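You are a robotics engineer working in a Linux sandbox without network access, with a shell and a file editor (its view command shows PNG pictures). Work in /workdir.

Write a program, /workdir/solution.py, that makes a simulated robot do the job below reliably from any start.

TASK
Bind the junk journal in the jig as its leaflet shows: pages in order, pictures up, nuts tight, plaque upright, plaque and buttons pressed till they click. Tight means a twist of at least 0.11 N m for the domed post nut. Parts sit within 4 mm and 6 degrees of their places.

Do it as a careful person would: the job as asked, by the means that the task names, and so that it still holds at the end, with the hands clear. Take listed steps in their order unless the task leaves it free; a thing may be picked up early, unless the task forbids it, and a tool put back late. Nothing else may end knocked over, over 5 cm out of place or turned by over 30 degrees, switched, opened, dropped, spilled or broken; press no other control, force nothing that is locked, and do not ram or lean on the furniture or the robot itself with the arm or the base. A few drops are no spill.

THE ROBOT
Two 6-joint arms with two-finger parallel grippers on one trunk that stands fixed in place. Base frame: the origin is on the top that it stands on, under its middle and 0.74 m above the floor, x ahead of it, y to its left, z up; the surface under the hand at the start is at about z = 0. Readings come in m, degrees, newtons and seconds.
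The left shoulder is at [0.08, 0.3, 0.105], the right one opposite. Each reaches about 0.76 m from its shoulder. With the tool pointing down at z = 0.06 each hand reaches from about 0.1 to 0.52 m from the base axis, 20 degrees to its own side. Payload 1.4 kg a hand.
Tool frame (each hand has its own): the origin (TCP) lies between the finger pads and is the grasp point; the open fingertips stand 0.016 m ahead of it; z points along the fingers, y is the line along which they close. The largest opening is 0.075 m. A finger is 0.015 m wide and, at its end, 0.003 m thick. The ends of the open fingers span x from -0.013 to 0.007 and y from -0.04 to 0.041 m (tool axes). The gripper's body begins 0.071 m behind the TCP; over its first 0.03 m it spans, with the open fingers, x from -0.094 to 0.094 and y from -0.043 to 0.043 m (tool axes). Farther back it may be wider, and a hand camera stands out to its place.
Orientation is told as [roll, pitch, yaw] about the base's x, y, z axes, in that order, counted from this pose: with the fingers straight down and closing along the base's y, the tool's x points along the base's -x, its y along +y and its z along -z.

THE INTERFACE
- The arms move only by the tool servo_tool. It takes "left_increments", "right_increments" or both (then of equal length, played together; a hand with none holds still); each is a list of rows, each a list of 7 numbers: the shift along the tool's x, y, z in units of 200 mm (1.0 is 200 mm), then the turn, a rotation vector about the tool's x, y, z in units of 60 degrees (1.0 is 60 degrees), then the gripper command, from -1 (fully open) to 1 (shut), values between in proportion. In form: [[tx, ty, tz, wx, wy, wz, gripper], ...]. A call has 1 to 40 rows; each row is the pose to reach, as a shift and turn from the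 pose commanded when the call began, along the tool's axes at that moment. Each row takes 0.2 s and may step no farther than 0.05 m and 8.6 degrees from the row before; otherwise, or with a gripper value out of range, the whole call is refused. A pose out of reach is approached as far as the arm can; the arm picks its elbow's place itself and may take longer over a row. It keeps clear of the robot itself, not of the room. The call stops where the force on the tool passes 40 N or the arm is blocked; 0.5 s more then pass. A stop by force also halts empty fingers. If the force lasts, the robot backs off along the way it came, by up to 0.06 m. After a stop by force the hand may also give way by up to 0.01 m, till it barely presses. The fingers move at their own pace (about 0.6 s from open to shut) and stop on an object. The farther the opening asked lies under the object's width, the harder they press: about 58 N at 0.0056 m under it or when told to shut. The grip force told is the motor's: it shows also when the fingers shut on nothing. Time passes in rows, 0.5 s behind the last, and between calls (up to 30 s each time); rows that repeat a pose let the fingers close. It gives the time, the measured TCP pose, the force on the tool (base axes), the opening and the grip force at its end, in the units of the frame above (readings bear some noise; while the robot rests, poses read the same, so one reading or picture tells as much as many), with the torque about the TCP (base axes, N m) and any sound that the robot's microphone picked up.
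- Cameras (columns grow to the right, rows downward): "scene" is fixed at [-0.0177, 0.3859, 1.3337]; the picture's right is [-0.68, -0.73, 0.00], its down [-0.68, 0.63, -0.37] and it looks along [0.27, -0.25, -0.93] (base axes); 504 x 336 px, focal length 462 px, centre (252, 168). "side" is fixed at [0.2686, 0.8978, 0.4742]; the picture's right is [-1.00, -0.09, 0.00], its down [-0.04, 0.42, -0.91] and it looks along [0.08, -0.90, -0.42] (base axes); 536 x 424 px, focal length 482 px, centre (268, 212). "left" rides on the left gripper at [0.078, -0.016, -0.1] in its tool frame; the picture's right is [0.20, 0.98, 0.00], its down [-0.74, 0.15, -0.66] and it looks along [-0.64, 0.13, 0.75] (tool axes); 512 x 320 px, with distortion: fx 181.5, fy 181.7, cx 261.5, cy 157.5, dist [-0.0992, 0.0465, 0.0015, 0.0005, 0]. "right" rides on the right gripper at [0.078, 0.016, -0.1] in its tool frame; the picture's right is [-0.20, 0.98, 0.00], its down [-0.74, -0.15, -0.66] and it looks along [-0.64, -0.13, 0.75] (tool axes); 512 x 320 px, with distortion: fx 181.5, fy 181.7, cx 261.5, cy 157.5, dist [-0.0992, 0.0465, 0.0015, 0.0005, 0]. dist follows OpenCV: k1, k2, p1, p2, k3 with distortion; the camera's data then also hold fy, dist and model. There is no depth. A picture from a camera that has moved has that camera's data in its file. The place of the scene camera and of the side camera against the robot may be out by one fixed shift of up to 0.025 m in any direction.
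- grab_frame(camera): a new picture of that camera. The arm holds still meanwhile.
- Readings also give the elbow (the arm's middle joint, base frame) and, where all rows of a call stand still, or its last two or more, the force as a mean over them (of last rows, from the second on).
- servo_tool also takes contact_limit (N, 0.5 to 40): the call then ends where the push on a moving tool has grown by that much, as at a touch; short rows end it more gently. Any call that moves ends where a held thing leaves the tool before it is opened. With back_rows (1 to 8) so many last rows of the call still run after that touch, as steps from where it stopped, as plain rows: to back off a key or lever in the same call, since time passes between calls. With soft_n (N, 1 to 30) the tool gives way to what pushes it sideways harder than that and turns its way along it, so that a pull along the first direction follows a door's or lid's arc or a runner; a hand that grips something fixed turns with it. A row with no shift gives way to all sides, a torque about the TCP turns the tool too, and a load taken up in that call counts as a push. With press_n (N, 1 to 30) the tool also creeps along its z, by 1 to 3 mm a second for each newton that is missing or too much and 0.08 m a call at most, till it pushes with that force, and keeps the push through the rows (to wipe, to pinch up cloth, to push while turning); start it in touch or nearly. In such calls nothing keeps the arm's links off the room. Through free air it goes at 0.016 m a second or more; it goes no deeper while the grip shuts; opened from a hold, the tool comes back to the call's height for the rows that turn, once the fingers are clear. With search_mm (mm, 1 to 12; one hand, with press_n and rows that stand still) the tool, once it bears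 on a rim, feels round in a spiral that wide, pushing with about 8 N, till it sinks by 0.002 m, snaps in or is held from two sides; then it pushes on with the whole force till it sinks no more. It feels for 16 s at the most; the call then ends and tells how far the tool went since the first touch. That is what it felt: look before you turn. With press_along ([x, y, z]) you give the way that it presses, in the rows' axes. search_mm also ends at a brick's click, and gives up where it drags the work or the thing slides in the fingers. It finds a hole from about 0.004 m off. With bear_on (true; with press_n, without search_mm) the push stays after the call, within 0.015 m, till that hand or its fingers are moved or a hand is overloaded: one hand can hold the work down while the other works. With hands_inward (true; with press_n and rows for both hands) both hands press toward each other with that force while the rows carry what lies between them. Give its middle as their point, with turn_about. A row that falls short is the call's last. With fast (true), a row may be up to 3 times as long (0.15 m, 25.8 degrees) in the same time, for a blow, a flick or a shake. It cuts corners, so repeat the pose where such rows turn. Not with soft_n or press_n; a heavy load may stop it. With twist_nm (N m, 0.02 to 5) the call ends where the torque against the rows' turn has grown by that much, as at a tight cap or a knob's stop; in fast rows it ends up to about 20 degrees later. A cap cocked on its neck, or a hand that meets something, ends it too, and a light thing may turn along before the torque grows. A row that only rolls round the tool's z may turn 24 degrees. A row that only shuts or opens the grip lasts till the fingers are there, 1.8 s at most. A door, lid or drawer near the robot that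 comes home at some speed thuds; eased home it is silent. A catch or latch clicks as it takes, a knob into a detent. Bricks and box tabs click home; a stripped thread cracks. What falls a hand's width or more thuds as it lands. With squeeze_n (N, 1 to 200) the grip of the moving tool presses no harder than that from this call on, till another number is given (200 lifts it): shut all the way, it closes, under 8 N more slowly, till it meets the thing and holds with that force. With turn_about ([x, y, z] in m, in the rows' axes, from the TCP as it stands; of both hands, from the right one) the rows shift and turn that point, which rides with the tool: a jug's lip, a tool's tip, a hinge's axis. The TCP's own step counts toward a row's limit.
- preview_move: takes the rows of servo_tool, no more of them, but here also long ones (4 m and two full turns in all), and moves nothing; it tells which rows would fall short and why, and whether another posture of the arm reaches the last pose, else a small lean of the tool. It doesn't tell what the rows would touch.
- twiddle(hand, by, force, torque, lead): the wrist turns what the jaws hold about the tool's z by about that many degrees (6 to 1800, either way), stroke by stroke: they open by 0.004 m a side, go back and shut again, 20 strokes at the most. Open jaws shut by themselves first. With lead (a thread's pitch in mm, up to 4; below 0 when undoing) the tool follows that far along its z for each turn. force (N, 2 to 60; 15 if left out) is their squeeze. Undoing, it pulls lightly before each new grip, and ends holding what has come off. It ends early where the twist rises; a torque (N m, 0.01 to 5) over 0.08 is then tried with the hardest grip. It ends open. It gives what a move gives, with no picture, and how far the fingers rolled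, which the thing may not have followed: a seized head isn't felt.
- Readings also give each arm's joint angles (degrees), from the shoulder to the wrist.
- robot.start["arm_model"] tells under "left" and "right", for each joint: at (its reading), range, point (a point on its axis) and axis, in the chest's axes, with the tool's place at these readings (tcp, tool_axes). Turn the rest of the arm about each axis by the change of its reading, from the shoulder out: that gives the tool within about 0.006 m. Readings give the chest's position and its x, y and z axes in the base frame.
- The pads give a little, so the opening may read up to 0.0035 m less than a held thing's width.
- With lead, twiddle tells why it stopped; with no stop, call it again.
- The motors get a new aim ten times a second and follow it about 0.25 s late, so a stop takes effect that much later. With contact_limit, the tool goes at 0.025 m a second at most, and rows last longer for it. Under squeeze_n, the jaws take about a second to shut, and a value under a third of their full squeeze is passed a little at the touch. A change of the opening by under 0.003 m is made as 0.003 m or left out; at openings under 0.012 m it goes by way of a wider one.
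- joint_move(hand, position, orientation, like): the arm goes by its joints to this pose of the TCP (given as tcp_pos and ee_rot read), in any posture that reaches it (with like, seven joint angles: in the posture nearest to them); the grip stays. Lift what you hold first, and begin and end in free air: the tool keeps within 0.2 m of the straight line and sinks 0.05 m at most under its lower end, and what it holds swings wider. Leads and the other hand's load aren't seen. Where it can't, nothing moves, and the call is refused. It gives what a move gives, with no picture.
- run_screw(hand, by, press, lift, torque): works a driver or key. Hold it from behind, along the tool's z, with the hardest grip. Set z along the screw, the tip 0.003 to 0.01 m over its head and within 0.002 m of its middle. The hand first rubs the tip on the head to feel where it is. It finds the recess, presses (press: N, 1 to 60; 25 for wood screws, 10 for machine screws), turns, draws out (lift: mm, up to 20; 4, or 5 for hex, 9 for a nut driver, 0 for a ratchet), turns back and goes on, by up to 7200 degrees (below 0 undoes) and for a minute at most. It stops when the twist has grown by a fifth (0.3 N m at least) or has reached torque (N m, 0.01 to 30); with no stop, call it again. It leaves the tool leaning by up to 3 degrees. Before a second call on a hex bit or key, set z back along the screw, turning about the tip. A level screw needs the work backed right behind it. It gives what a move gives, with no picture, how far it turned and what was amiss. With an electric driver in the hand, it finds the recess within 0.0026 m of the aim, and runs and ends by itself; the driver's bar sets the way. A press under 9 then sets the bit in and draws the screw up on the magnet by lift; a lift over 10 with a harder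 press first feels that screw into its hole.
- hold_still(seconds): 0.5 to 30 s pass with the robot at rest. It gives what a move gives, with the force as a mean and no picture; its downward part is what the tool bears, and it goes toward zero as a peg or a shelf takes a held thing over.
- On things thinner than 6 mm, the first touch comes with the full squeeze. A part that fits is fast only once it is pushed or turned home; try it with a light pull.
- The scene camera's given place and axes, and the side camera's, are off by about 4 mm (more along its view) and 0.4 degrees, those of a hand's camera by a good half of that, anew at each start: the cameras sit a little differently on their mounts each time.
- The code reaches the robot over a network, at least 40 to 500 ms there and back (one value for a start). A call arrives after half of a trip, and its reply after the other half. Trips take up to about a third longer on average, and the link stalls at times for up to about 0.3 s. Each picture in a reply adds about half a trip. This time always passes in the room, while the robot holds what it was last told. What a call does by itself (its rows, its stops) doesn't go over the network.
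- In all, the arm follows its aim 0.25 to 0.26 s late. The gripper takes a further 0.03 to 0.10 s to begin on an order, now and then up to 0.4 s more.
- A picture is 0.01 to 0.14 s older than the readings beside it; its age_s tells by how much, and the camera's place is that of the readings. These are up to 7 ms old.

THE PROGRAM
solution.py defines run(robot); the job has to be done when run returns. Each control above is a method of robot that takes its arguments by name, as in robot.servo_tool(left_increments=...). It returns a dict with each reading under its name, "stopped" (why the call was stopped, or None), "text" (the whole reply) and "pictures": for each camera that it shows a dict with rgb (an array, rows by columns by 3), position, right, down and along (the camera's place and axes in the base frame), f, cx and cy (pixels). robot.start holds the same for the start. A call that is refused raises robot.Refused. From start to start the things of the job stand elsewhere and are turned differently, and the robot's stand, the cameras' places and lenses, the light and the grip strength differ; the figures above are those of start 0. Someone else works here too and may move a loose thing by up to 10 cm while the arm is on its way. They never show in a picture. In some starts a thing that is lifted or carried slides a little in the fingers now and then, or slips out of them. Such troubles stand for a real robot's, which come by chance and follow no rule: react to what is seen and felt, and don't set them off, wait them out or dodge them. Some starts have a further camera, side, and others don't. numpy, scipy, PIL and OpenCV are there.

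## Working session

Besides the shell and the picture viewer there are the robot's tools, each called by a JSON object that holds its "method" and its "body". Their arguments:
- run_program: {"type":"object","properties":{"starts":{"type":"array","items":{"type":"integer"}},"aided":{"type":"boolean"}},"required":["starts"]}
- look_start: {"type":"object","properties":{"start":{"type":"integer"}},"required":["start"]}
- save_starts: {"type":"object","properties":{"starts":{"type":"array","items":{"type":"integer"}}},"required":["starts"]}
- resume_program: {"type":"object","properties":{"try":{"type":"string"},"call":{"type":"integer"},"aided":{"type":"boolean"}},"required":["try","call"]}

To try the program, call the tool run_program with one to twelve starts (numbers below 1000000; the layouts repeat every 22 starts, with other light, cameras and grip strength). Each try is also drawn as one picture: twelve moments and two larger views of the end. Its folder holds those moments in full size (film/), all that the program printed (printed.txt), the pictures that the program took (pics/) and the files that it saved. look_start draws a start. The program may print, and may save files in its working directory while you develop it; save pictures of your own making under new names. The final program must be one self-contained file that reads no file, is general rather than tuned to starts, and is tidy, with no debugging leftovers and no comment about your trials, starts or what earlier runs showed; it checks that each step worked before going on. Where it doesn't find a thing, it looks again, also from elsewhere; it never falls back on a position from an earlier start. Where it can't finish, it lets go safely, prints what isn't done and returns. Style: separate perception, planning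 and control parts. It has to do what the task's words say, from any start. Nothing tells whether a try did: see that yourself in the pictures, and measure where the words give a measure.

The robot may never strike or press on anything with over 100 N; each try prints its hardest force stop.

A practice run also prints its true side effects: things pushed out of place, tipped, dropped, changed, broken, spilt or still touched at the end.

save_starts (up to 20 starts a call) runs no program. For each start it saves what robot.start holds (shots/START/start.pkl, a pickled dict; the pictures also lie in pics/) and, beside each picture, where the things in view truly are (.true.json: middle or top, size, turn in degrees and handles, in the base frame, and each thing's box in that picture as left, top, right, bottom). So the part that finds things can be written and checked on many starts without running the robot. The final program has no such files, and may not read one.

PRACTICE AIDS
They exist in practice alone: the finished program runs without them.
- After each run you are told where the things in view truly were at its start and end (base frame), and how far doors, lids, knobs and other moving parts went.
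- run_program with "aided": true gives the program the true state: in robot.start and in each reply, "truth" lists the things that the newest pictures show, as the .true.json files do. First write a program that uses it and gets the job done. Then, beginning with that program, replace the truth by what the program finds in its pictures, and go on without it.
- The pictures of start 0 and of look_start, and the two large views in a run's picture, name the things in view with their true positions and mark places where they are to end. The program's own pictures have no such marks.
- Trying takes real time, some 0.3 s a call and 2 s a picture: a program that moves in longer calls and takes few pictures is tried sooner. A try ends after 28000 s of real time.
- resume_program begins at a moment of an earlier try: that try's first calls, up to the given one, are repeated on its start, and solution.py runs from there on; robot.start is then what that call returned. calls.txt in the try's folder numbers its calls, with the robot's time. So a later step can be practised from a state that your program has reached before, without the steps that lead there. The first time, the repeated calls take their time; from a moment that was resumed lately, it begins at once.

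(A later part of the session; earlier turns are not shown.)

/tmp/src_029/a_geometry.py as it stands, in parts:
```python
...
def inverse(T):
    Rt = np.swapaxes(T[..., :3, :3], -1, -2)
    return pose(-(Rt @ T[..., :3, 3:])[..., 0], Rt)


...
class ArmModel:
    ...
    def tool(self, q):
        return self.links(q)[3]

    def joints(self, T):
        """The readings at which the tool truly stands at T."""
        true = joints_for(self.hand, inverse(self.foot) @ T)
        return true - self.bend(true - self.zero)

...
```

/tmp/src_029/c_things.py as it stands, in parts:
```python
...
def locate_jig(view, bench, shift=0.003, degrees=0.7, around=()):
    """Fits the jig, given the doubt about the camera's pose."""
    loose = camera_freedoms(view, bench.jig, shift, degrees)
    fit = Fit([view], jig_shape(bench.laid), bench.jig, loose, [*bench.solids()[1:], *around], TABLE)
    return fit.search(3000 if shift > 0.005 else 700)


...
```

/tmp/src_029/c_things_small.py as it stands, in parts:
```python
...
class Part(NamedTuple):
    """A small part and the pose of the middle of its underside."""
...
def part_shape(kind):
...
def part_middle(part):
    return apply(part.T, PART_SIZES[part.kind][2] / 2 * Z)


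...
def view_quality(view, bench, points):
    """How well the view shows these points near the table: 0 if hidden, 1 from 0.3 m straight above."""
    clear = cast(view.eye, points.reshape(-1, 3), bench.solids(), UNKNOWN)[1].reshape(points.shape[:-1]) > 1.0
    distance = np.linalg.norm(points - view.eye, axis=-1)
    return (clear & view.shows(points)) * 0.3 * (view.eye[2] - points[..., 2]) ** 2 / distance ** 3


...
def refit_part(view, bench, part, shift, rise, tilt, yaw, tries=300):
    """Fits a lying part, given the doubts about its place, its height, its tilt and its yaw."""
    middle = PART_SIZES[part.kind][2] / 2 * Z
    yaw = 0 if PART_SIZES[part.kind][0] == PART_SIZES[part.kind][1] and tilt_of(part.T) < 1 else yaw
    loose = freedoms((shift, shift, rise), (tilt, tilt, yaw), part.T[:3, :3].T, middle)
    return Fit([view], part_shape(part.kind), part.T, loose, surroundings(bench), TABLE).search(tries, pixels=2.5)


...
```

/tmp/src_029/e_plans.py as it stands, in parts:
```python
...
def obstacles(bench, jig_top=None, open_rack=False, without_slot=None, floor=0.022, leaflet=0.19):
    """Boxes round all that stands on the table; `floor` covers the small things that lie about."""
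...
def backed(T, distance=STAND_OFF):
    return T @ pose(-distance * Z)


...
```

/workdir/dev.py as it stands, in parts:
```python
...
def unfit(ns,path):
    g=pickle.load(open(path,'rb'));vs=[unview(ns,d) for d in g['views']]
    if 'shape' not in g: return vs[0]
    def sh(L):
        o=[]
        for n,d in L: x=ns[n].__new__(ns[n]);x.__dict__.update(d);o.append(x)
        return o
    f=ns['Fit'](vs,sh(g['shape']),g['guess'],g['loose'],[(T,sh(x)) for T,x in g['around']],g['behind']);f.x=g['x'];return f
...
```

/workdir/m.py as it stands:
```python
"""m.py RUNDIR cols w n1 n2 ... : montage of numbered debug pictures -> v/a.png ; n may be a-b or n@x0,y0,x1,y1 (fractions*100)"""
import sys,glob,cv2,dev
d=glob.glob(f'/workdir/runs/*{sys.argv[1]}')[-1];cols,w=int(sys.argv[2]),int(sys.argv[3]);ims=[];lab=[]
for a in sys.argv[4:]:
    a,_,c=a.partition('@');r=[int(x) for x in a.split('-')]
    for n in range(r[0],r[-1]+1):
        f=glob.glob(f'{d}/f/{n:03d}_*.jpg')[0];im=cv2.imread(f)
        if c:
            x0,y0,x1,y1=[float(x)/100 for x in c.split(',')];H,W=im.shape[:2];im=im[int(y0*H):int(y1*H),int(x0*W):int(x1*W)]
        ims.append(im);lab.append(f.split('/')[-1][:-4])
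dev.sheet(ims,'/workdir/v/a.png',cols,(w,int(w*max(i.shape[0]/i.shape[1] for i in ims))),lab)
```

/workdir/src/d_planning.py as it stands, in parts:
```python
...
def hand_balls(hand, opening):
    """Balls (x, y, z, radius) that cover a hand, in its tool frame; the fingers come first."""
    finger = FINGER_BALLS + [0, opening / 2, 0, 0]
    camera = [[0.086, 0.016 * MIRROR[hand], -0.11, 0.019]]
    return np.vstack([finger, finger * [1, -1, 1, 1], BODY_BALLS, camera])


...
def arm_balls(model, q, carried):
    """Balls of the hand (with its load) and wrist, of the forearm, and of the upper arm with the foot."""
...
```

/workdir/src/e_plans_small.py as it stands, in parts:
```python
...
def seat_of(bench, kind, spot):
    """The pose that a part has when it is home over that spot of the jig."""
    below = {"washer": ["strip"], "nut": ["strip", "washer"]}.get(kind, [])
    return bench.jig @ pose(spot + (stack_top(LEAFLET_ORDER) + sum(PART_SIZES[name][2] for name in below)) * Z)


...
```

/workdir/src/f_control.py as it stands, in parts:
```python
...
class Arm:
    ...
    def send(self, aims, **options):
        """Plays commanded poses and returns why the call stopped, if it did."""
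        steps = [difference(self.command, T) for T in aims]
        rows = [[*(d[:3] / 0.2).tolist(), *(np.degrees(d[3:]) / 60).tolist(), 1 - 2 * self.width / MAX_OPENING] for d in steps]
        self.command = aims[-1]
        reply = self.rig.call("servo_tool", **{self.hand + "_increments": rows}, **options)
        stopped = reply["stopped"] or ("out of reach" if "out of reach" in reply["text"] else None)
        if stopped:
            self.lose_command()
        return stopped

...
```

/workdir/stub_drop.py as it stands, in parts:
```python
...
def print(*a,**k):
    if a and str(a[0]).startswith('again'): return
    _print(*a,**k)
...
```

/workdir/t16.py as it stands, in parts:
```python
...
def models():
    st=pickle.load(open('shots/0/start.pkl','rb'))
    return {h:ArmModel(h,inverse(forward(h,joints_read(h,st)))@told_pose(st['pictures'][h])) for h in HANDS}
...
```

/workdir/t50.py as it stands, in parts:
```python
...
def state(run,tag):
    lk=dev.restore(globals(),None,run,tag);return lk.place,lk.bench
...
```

View /workdir/v/a.png

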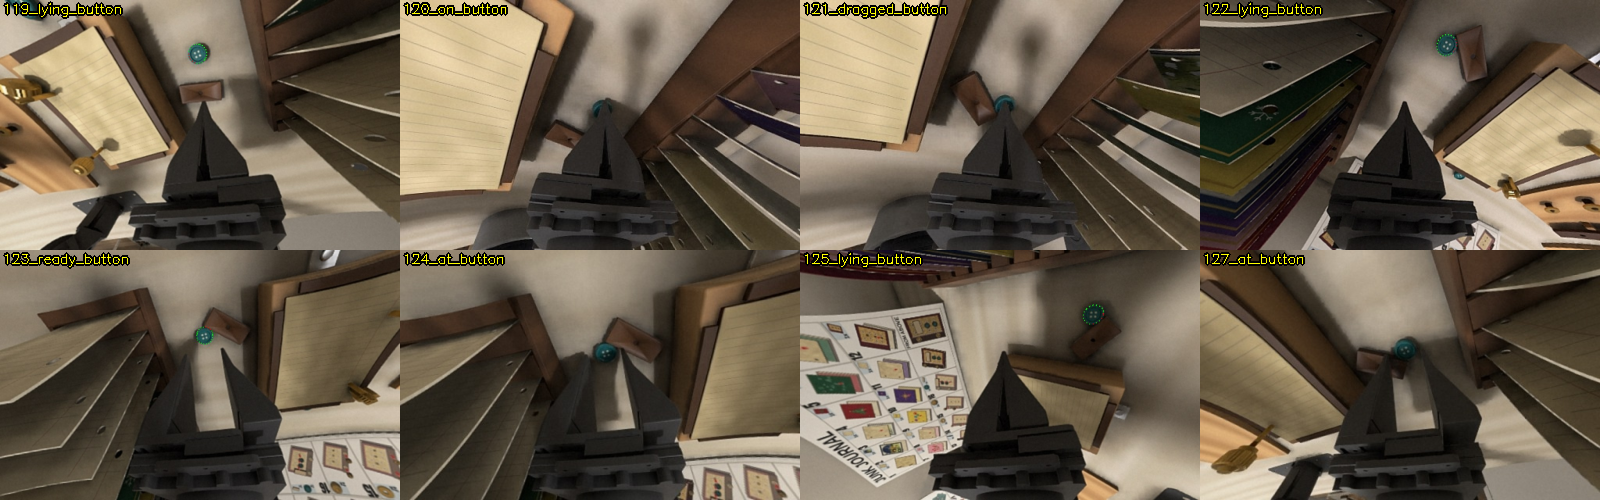

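```bash
cd /workdir && for d in runs/0{14,15,18,19,2?}_start*; do grep -H -n -E "lost what|isn't seen in|missed the" $d/log.txt 2>/dev/null | grep -E "AGAIN|Trouble" | head -2; done | cut -c1-140 | head -30; echo; grep -l "thud" runs/0[12]*/replies.txt | tr '\n' ' '
```

```text
runs/014_start0/log.txt:334:    raise Trouble(f"the {self.name} sheet isn't seen in the {self.hold.hand} hand")
runs/014_start0/log.txt:335:<run_path>.Trouble: the pink sheet isn't seen in the right hand
runs/014_start24/log.txt:368:    raise Trouble(f"the {self.name} sheet isn't seen in the {self.hold.hand} hand")
runs/014_start24/log.txt:369:<run_path>.Trouble: the pink sheet isn't seen in the left hand
runs/024_start47/log.txt:883:[840 1973s c77] AGAIN the left hand has lost what it held 
runs/024_start54/log.txt:726:[689 1473s c68] AGAIN the left hand has lost what it held 
runs/027_start67/log.txt:124:[110 240s c15] AGAIN the left hand has lost what it held 
runs/027_start67/log.txt:157:    raise Trouble(f"the {self.hand} hand has lost what it held")
runs/029_start57/log.txt:990:[947 2258s c104] AGAIN the fingers missed the plaque 
runs/029_start61/log.txt:772:[729 1765s c72] AGAIN the fingers missed the nut 

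runs/011_start0/replies.txt runs/027_start67/replies.txt 
```

```bash
cd /workdir && f(){ awk -v a=$2 -v b=$3 '$1>=a&&$1<=b' runs/$1/replies.txt | sed -e "s/servo_tool //; s/{'[a-z_]*': //; s/ M \[[^]]*\]//; s/stop None //" | cut -c1-230; echo; }; f 027_start67 100 110; f 024_start54 683 689; grep -n -E "AGAIN" runs/029_start62/log.txt | cut -c1-120; grep -h -o -E "\['[^]]*(slid|slip|left the|leaves)[^]]*\]" runs/0[12]*/replies.txt | sort | uniq -c | head; grep -h -o -E "stop [a-zA-Z][^[]* p " runs/02[4-9]*/replies.txt | sed 's/[0-9.]\+/#/g' | sort | uniq -c
```

```text
100 left 2} t 222.5 p [0.247, -0.1602, 0.1551] F [-2.2, 4.7, -1.4] o 0.0141 0.0 []
101 left 7} t 224.5 p [0.2464, -0.1856, 0.1411] F [-3.3, 6.0, -1.6] o 0.0141 0.1 []
102 left 2} t 225.7 p [0.2459, -0.1868, 0.142] F [-1.4, 3.8, 0.1] o 0.0003 59.4 []
103 left 4} t 227.1 p [0.2364, -0.1895, 0.1432] F [1.0, -1.1, 0.4] o 0.0003 60.0 []
104 left 3} t 228.3 p [0.2363, -0.1879, 0.1504] F [1.0, -2.6, -1.5] o 0.0003 60.1 []
105 left 2} t 229.3 p [0.236, -0.1873, 0.1566] F [0.8, 1.2, -4.1] o 0.0003 60.0 []
106 left 2} t 230.3 p [0.2363, -0.1865, 0.1626] F [0.0, 0.1, -2.4] o 0.0003 60.4 []
107 left 2} t 231.4 p [0.2367, -0.1871, 0.1692] F [0.1, 0.3, -2.0] o 0.0003 60.1 []
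108 left 11} t 234.2 p [0.2395, -0.1829, 0.3026] F [-2.5, 4.2, -4.4] o 0.0003 60.0 []
110 left 25} t 240.3 stop stopped in row 25 (left hand): the held thing left the tool; the commanded pose is now the measured one p [0.3538, 0.0805, 0.3458] F [0.4, -1.4, 2.9] o 0.0 46.1 ['heard: thud, thud', 'stopped in row 25 (l

683 left 3} t 1466.3 p [0.1211, 0.1712, 0.016] F [-0.3, -0.7, 7.6] o 0.032 0.4 []
684 left 2} t 1467.4 p [0.1196, 0.1717, 0.0189] F [-0.8, 0.8, -1.8] o 0.032 0.1 []
686 left 2} t 1468.8 p [0.1202, 0.1708, 0.0192] F [-0.3, 0.8, 1.3] o 0.018 54.2 []
687 left 4} t 1470.2 p [0.1198, 0.1707, 0.0315] F [0.2, 1.2, -1.7] o 0.018 53.5 []
688 left 6} t 1472.0 p [0.12, 0.1712, 0.0697] F [-0.2, 1.1, -2.1] o 0.0112 0.0 []
689 left 28} t 1473.0 stop stopped in row 1 (left hand): the held thing left the tool; the commanded pose is now the measured one p [0.1207, 0.1704, 0.0701] F [0.3, -1.2, -0.1] o 0.0 42.2 ['stopped in row 1 (left hand): the held t

347:[323 688s c30] AGAIN the pink sheet doesn't lie flat on the stack 
809:[742 1670s c69] AGAIN the left arm was stopped: stopped in row 6 (left hand): the held thing left the tool; the comm
      1 ['heard: thud, thud', 'stopped in row 25 (left hand): the held thing left the tool; the commanded pose is now the measured one']
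      1 ['stopped in row 1 (left hand): the held thing left the tool; the commanded pose is now the measured one']
      2 ['stopped in row 6 (left hand): the held thing left the tool; the commanded pose is now the measured one']
  15928 stop None p 
      1 stop stopped in row # (left hand): the arm was blocked (hand on something outside); the commanded pose is now the measured one p 
      1 stop stopped in row # (left hand): the force on the tool passed its limit at # N (the readings are from after the stop); the commanded pose is now the measured one p 
      4 stop stopped in row # (left hand): the held thing left the tool; the commanded pose is now the measured one p 
     56 stop stopped in row # (left hand): the torque grew by the amount asked; the commanded pose is now the measured one p 
     17 stop stopped in row # (right hand): the torque grew by the amount asked; the commanded pose is now the measured one p 
```

```bash
cd /workdir && cat t50.py; grep -E "^\[27[3-9] " runs/031_start57/log.txt | cut -c1-130; awk '$1>=275&&$1<=281' runs/031_start57/replies.txt | sed -e "s/servo_tool //; s/{'[a-z_]*': //; s/ M \[[^]]*\]//; s/stop None //;s/left hand out of reach, approached as far as the arm can//" | cut -c1-200; grep -E "^\[(429|43[01]|440|450|46[0-5]) " runs/031_start55/log.txt | grep move | cut -c1-70
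```

```text
import sys,dev,time,pickle
DEV={};note=show=show_view=lambda *a:None
dev.load(globals())
def state(run,tag):
    lk=dev.restore(globals(),None,run,tag);return lk.place,lk.bench
if __name__=='__main__':
    pl,b=state('029_start61','p4');M=pl.rig.models
    f=dev.unfit(globals(),'runs/029_start61/f/163.pkl');part=Part('nut',f.T)
    print(part.T.round(3),b.jig[:3,3],b.tray[:3,3],yaw_of(b.tray))
    seat=seat_of(b,'nut',POSTS[1])
    for hand,model in M.items():
        merits,grasps=zip(*grasp_options(model,b,'nut',part.T,seat))
        holds=np.array([g.hold.T for g in grasps]);tools=part.T@holds
        q=model.joints(tools);room=joint_room(q)
        sp=work_space(model,b,part_middle(part),.02)
        print(hand,len(grasps),(room>2).sum(),len(sp.boxes))
        ok=room>2
        G=sp.gaps(q[ok]);fit=fitness(sp,tools[ok])
        o=np.argsort(-G.min(1))[:25]
        for k in o:
            T=tools[ok][k];print('z',T[:3,2].round(2),'x',T[:3,0].round(2),'tip',(apply(holds[ok][k],.016*Z)*1e3).round(1),'q',q[ok][k].round(),'room',room[ok][k].round(),'gap',(G[k].min()*1e3).round(1),G[k].argmin(),'fit',fit[k].round(2))
        for k,x in enumerate(sp.boxes): print(k,x.T[:3,3].round(3),x.half.round(3))
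        break
[273 745s c122] move l 5 q [ 86.  10. 117.  58.  99. -50.] err [ 0.06 -0.06 -0.07 -0.14 -0.02  0.14] hd [-1.  1.  1. -1.  1. -1.] 
[274 747s c122] move l 5 q [ 86.  11. 119.  55.  99. -51.] err [-0.11  0.05  0.72 -1.12  0.09 -0.05] hd [-1.  1.  1. -1.  1. -1.] 
[275 747s c123] #86 down_plaque [-0.3432  1.581  -3.3699]
[277 749s c123] AGAIN the left arm was stopped: out of reach 
[279 751s c123] GAVE UP plaque the left arm was stopped: out of reach
276 left 2} t 748.1 p [0.1386, 0.0567, 0.0204] F [-1.3, -0.7, 0.9] o 0.0361 0.0 []
277 left 8} t 749.3 p [0.136, 0.0579, 0.0307] F [0.5, 0.3, -1.0] o 0.0361 0.2 [": row 3 (row 3: the arm would meet the robot's body; short by 0.008 m and 0.0 degrees)"]
278 left 2} t 750.3 p [0.1359, 0.0579, 0.0308] F [-0.2, 0.3, -1.6] o 0.0361 0.0 []
279 left 6} t 751.1 p [0.1359, 0.0578, 0.0309] F [-0.1, -0.3, -0.7] o 0.0361 0.1 [": row 1 (row 1: the arm would meet the robot's body; short by 0.01 m and 0.0 degrees)"]
280 left 2} t 752.2 p [0.1359, 0.0577, 0.0309] F [-0.1, 0.6, -2.4] o 0.0361 0.1 []
281 left 6} t 753.0 p [0.1359, 0.0577, 0.031] F [0.8, 0.0, -1.3] o 0.0361 0.1 [": row 1 (row 1: the arm would meet the robot's body; short by 0.01 m and 0.0 degrees)"]
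[460 1424s c290] move l 48 q [ -6. -16. 136.  75.  97. -36.] err [ 0.2
[462 1426s c291] move l 4 q [ -7. -15. 142.  68.  98. -38.] err [-0.06
[463 1428s c291] move l 5 q [ -8. -14. 147.  62.  98. -38.] err [-0.1 
[464 1430s c291] move l 2 q [ -8. -14. 147.  62.  98. -38.] err [-0.12
[465 1431s c291] move l 1 q [ -8. -14. 147.  62.  98. -39.] err [-0.05
```

```bash
cd /workdir && cat > t55.py <<'E'
from t50 import *
pl,b=state('031_start57','t0');m=pl.rig.models['left']
q=np.array([86,11,119,55,99,-51.]);T=m.tool(q);print(T.round(3))
for up in (0,0.01,0.02,0.03,0.05):
    qq=m.joints(backed(T,up));o,f,i=arm_balls(m,qq,hand_balls('left',0.036))
    r=np.hypot(o[:,0],o[:,1])-o[:,3];k=np.argsort(r)[:3]
    print(up,[(o[j].round(3).tolist(),r[j].round(3)) for j in k][:2],[round(x.gap(o),3) for x in obstacles(b)[2:4]])
E
python t55.py; sed -n 1,60p src/a_geometry.py; cat runs/030*/printed.txt | head -30 | cut -c1-200
```

```text
[[ 0.694  0.697  0.182  0.16 ]
 [ 0.672 -0.717  0.184  0.062]
 [ 0.258 -0.005 -0.966  0.023]
 [ 0.     0.     0.     1.   ]]
0 [([0.076, 0.014, 0.084, 0.019], np.float64(0.058)), ([0.098, -0.011, 0.245, 0.04], np.float64(0.059))] [np.float64(0.012), np.float64(0.024)]
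0.01 [([0.074, 0.012, 0.093, 0.019], np.float64(0.056)), ([0.096, -0.013, 0.254, 0.04], np.float64(0.057))] [np.float64(0.01), np.float64(0.022)]
0.02 [([0.072, 0.01, 0.103, 0.019], np.float64(0.054)), ([0.095, -0.015, 0.264, 0.04], np.float64(0.056))] [np.float64(0.009), np.float64(0.02)]
0.03 [([0.071, 0.009, 0.113, 0.019], np.float64(0.052)), ([0.093, -0.016, 0.274, 0.04], np.float64(0.054))] [np.float64(0.011), np.float64(0.019)]
0.05 [([0.067, 0.005, 0.132, 0.019], np.float64(0.048)), ([0.089, -0.02, 0.293, 0.04], np.float64(0.051))] [np.float64(0.024), np.float64(0.015)]
import itertools
from collections import Counter
from contextlib import suppress
from typing import NamedTuple

import cv2
import numpy as np
from scipy import ndimage
from scipy.optimize import least_squares, linprog
from scipy.spatial.transform import Rotation

# =============================================================================
# Geometry
# =============================================================================

X, Y, Z = np.eye(3)
HANDS = ("left", "right")


class Trouble(Exception):
    """A step did not work."""


class Stop(Trouble):
    """The robot ended a move early."""


def other(hand):
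    return "right" if hand == "left" else "left"


def norm(v):
    return float(np.linalg.norm(v))


def unit(v):
    v = np.asarray(v, float)
    return v / np.linalg.norm(v, axis=-1, keepdims=True)


def rotation(vector):
    return cv2.Rodrigues(np.asarray(vector, float))[0]


def rotation_vector(R):
    return Rotation.from_matrix(R).as_rotvec()


def turn(axis, degrees):
    return rotation(unit(axis) * np.radians(degrees))


def turns(axis, degrees):
    """Stack of rotations about the coordinate axis 0, 1 or 2."""
    a = np.radians(degrees)
    i, j = (axis + 1) % 3, (axis + 2) % 3
    R = np.zeros(np.shape(a) + (3, 3))
    R[..., axis, axis] = 1
    R[..., i, i] = R[..., j, j] = np.cos(a)
    R[..., j, i] = np.sin(a)
calls 4 t 7.0 cpu 2
calls 4 t 6.9 cpu 2
```

```bash
cd /workdir && awk '/^def scan/,/^$^$/' src/b_vision.py | head -40; awk '/^def cast/,/^$/' src/b_vision.py; awk '/def plan\(/,/^$/' src/b_vision.py; awk '/^def tones/,/^$/' src/b_vision.py; ls runs/029_start55/f | grep -E "home_.*jpg" | tr '\n' ' '; python m.py 029_start55 3 520 $(ls runs/029_start55/f | grep -E "home_(washer|nut|plaque).*jpg" | cut -c1-3 | sed -n '1p;3p;5p')
```

```text
def scan(view, shape, area, yaws, behind, pixels, count=4):
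    """The likeliest places of a shape that stands on the table within area ((x0, x1), (y0, y1))."""
    tile, found = 0.15, []
    image = cv2.GaussianBlur(view.tones, (0, 0), 1.0)
    for x, y, yaw in itertools.product(*(np.arange(low + tile / 2, high + tile / 2, tile) for low, high in area), yaws):
        T = flat_pose((x, y, 0), yaw)
        if (T[:3, 3] - view.eye) @ view.T[:3, 2] < 0.1 or np.abs(view.project(T[:3, 3]) / view.size - 0.5).max() > 0.7:
            continue
        edges = Edges(view, shape, T, behind=behind, pixels=pixels, hidden_too=True)
        steps = np.arange(-tile / 2, tile / 2, max(2.2 * norm(T[:3, 3] - view.eye) / view.f[0], 0.005))
        shifts = np.array([(a, b, 0) for a in steps for b in steps])
        score = edges.scores(view.project(apply(T, edges.local)[:, None] + shifts), image, 2.0).mean(0)
        found += [(score[k], shifted(T, shifts[k])) for k in np.argsort(-score)[:3]]
    places = []
    for _, T in sorted(found, key=lambda item: -item[0]):
        if len(places) < count and all(apart(T, seen)[0] > 0.018 for seen in places):
            places.append(T)
    return places
def cast(eye, points, things, behind):
    """Tones met by the rays from the eye through the points, and how far along; things are (pose, solids)."""
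    reach, seen = np.full(len(points), np.inf), np.tile(tones(behind), (len(points), 1))
    for T, solids in things:
        for solid in solids:
            into = inverse(T @ solid.T)
            t, top = solid.hit(apply(into, eye), (points - eye) @ into[:3, :3].T)
            nearer = t < reach
            reach[nearer], seen[nearer] = t[nearer], solid.tones[top[nearer].astype(int)]
    return seen, reach

    def plan(self, T, half, step):
        """The picture as seen square on to the x-y plane of T: rows along x, columns along y."""
        x, y = (np.arange(-round(h / step), round(h / step) + 1) * step for h in half)
        points = apply(T, np.stack(np.broadcast_arrays(x[:, None], y[None], 0.0), -1))
        return sample(self.rgb, self.project(points)), self.shows(points, 1), points

def tones(rgb):
    """Log brightness, warmth and greenness of colours; shadows change only the first."""
    r, g, b = np.moveaxis(np.log(np.asarray(rgb, np.float32) + 12), -1, 0)
    return np.stack([(r + g + b) / 3, r - b, 1.5 * (g - (r + b) / 2)], -1)

133_home_strip.jpg 139_home_washer.jpg 145_home_washer.jpg 157_home_nut.jpg 163_home_nut.jpg 173_home_plaque.jpg 179_home_button.jpg 191_home_button.jpg 
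```

View /workdir/v/a.png

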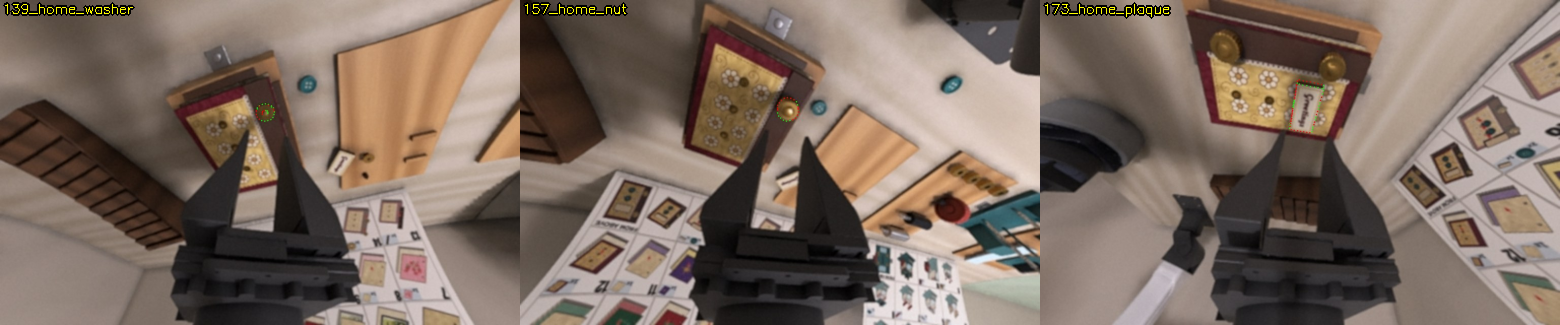

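```bash
cd /workdir && cat > t56.py <<'E'
from t50 import *
import glob,collections,copy
R=collections.defaultdict(list)
for s in range(55,66):
    run=f'029_start{s}'
    pl,b=state(run,'p0')
    homes=sorted(glob.glob(f'runs/{run}/f/*_home_*.jpg'))
    views=[dev.unfit(globals(),h[:h.rindex('/')+4]+'.pkl').views[0] for h in homes]
    for k,(kind,spot) in enumerate(PART_ORDER[:len(views)]):
        pl,b=state(run,f'p{k}');part=Part(kind,seat_of(b,kind,spot))
        for tag,v in (('in',views[k]),('out',views[k-1] if k else None)):
            if v is None: continue
            q=view_quality(v,b,part_middle(part)+0.007*np.array([X,Y,-X,-Y])+0.004*Z).min()
            if q<=0 and tag=='out': continue
            v=copy.copy(v);j=locate_jig(v,b,around=[(part.T,part_shape(kind))]);v.T=b.jig@inverse(j.T)@v.T
            f=refit_part(v,b,part,0.0008,0.0007,0,1.5)
            R[kind,tag].append(round(float(f.match),2))
for k in sorted(R): print(k,sorted(R[k]))
E
time python t56.py
```

```text
('button', 'in') [0.42, 0.47, 0.5, 0.5, 0.51, 0.51, 0.51, 0.51, 0.52, 0.52, 0.53, 0.54, 0.54, 0.54, 0.55, 0.55, 0.56, 0.56, 0.57, 0.57]
('button', 'out') [0.01, 0.01, 0.01, 0.02, 0.02, 0.02, 0.02, 0.02, 0.02, 0.03, 0.03, 0.03, 0.03, 0.04, 0.04, 0.04, 0.05, 0.05, 0.06]
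('nut', 'in') [0.19, 0.21, 0.25, 0.28, 0.28, 0.28, 0.28, 0.29, 0.29, 0.3, 0.3, 0.3, 0.32, 0.32, 0.33, 0.33, 0.33, 0.34, 0.36, 0.37, 0.37]
('nut', 'out') [0.02, 0.06, 0.07, 0.07, 0.09, 0.09, 0.09, 0.1, 0.1, 0.16, 0.17]
('plaque', 'in') [0.24, 0.26, 0.28, 0.31, 0.32, 0.32, 0.36, 0.37, 0.38, 0.43]
('plaque', 'out') [0.03, 0.05, 0.05, 0.05, 0.07, 0.07, 0.07, 0.07, 0.08, 0.09]
('strip', 'in') [0.11, 0.22, 0.34, 0.37, 0.4, 0.41, 0.41, 0.41, 0.42, 0.46, 0.48]
('washer', 'in') [0.23, 0.23, 0.23, 0.28, 0.28, 0.28, 0.3, 0.31, 0.31, 0.31, 0.32, 0.32, 0.32, 0.32, 0.32, 0.32, 0.33, 0.34, 0.34, 0.35, 0.36, 0.37]
('washer', 'out') [0.01, 0.02, 0.04, 0.04, 0.04, 0.04, 0.05, 0.05, 0.05, 0.05, 0.06, 0.07, 0.07, 0.07, 0.1]
real	0m19.181s
user	0m19.545s
sys	0m0.422s
```

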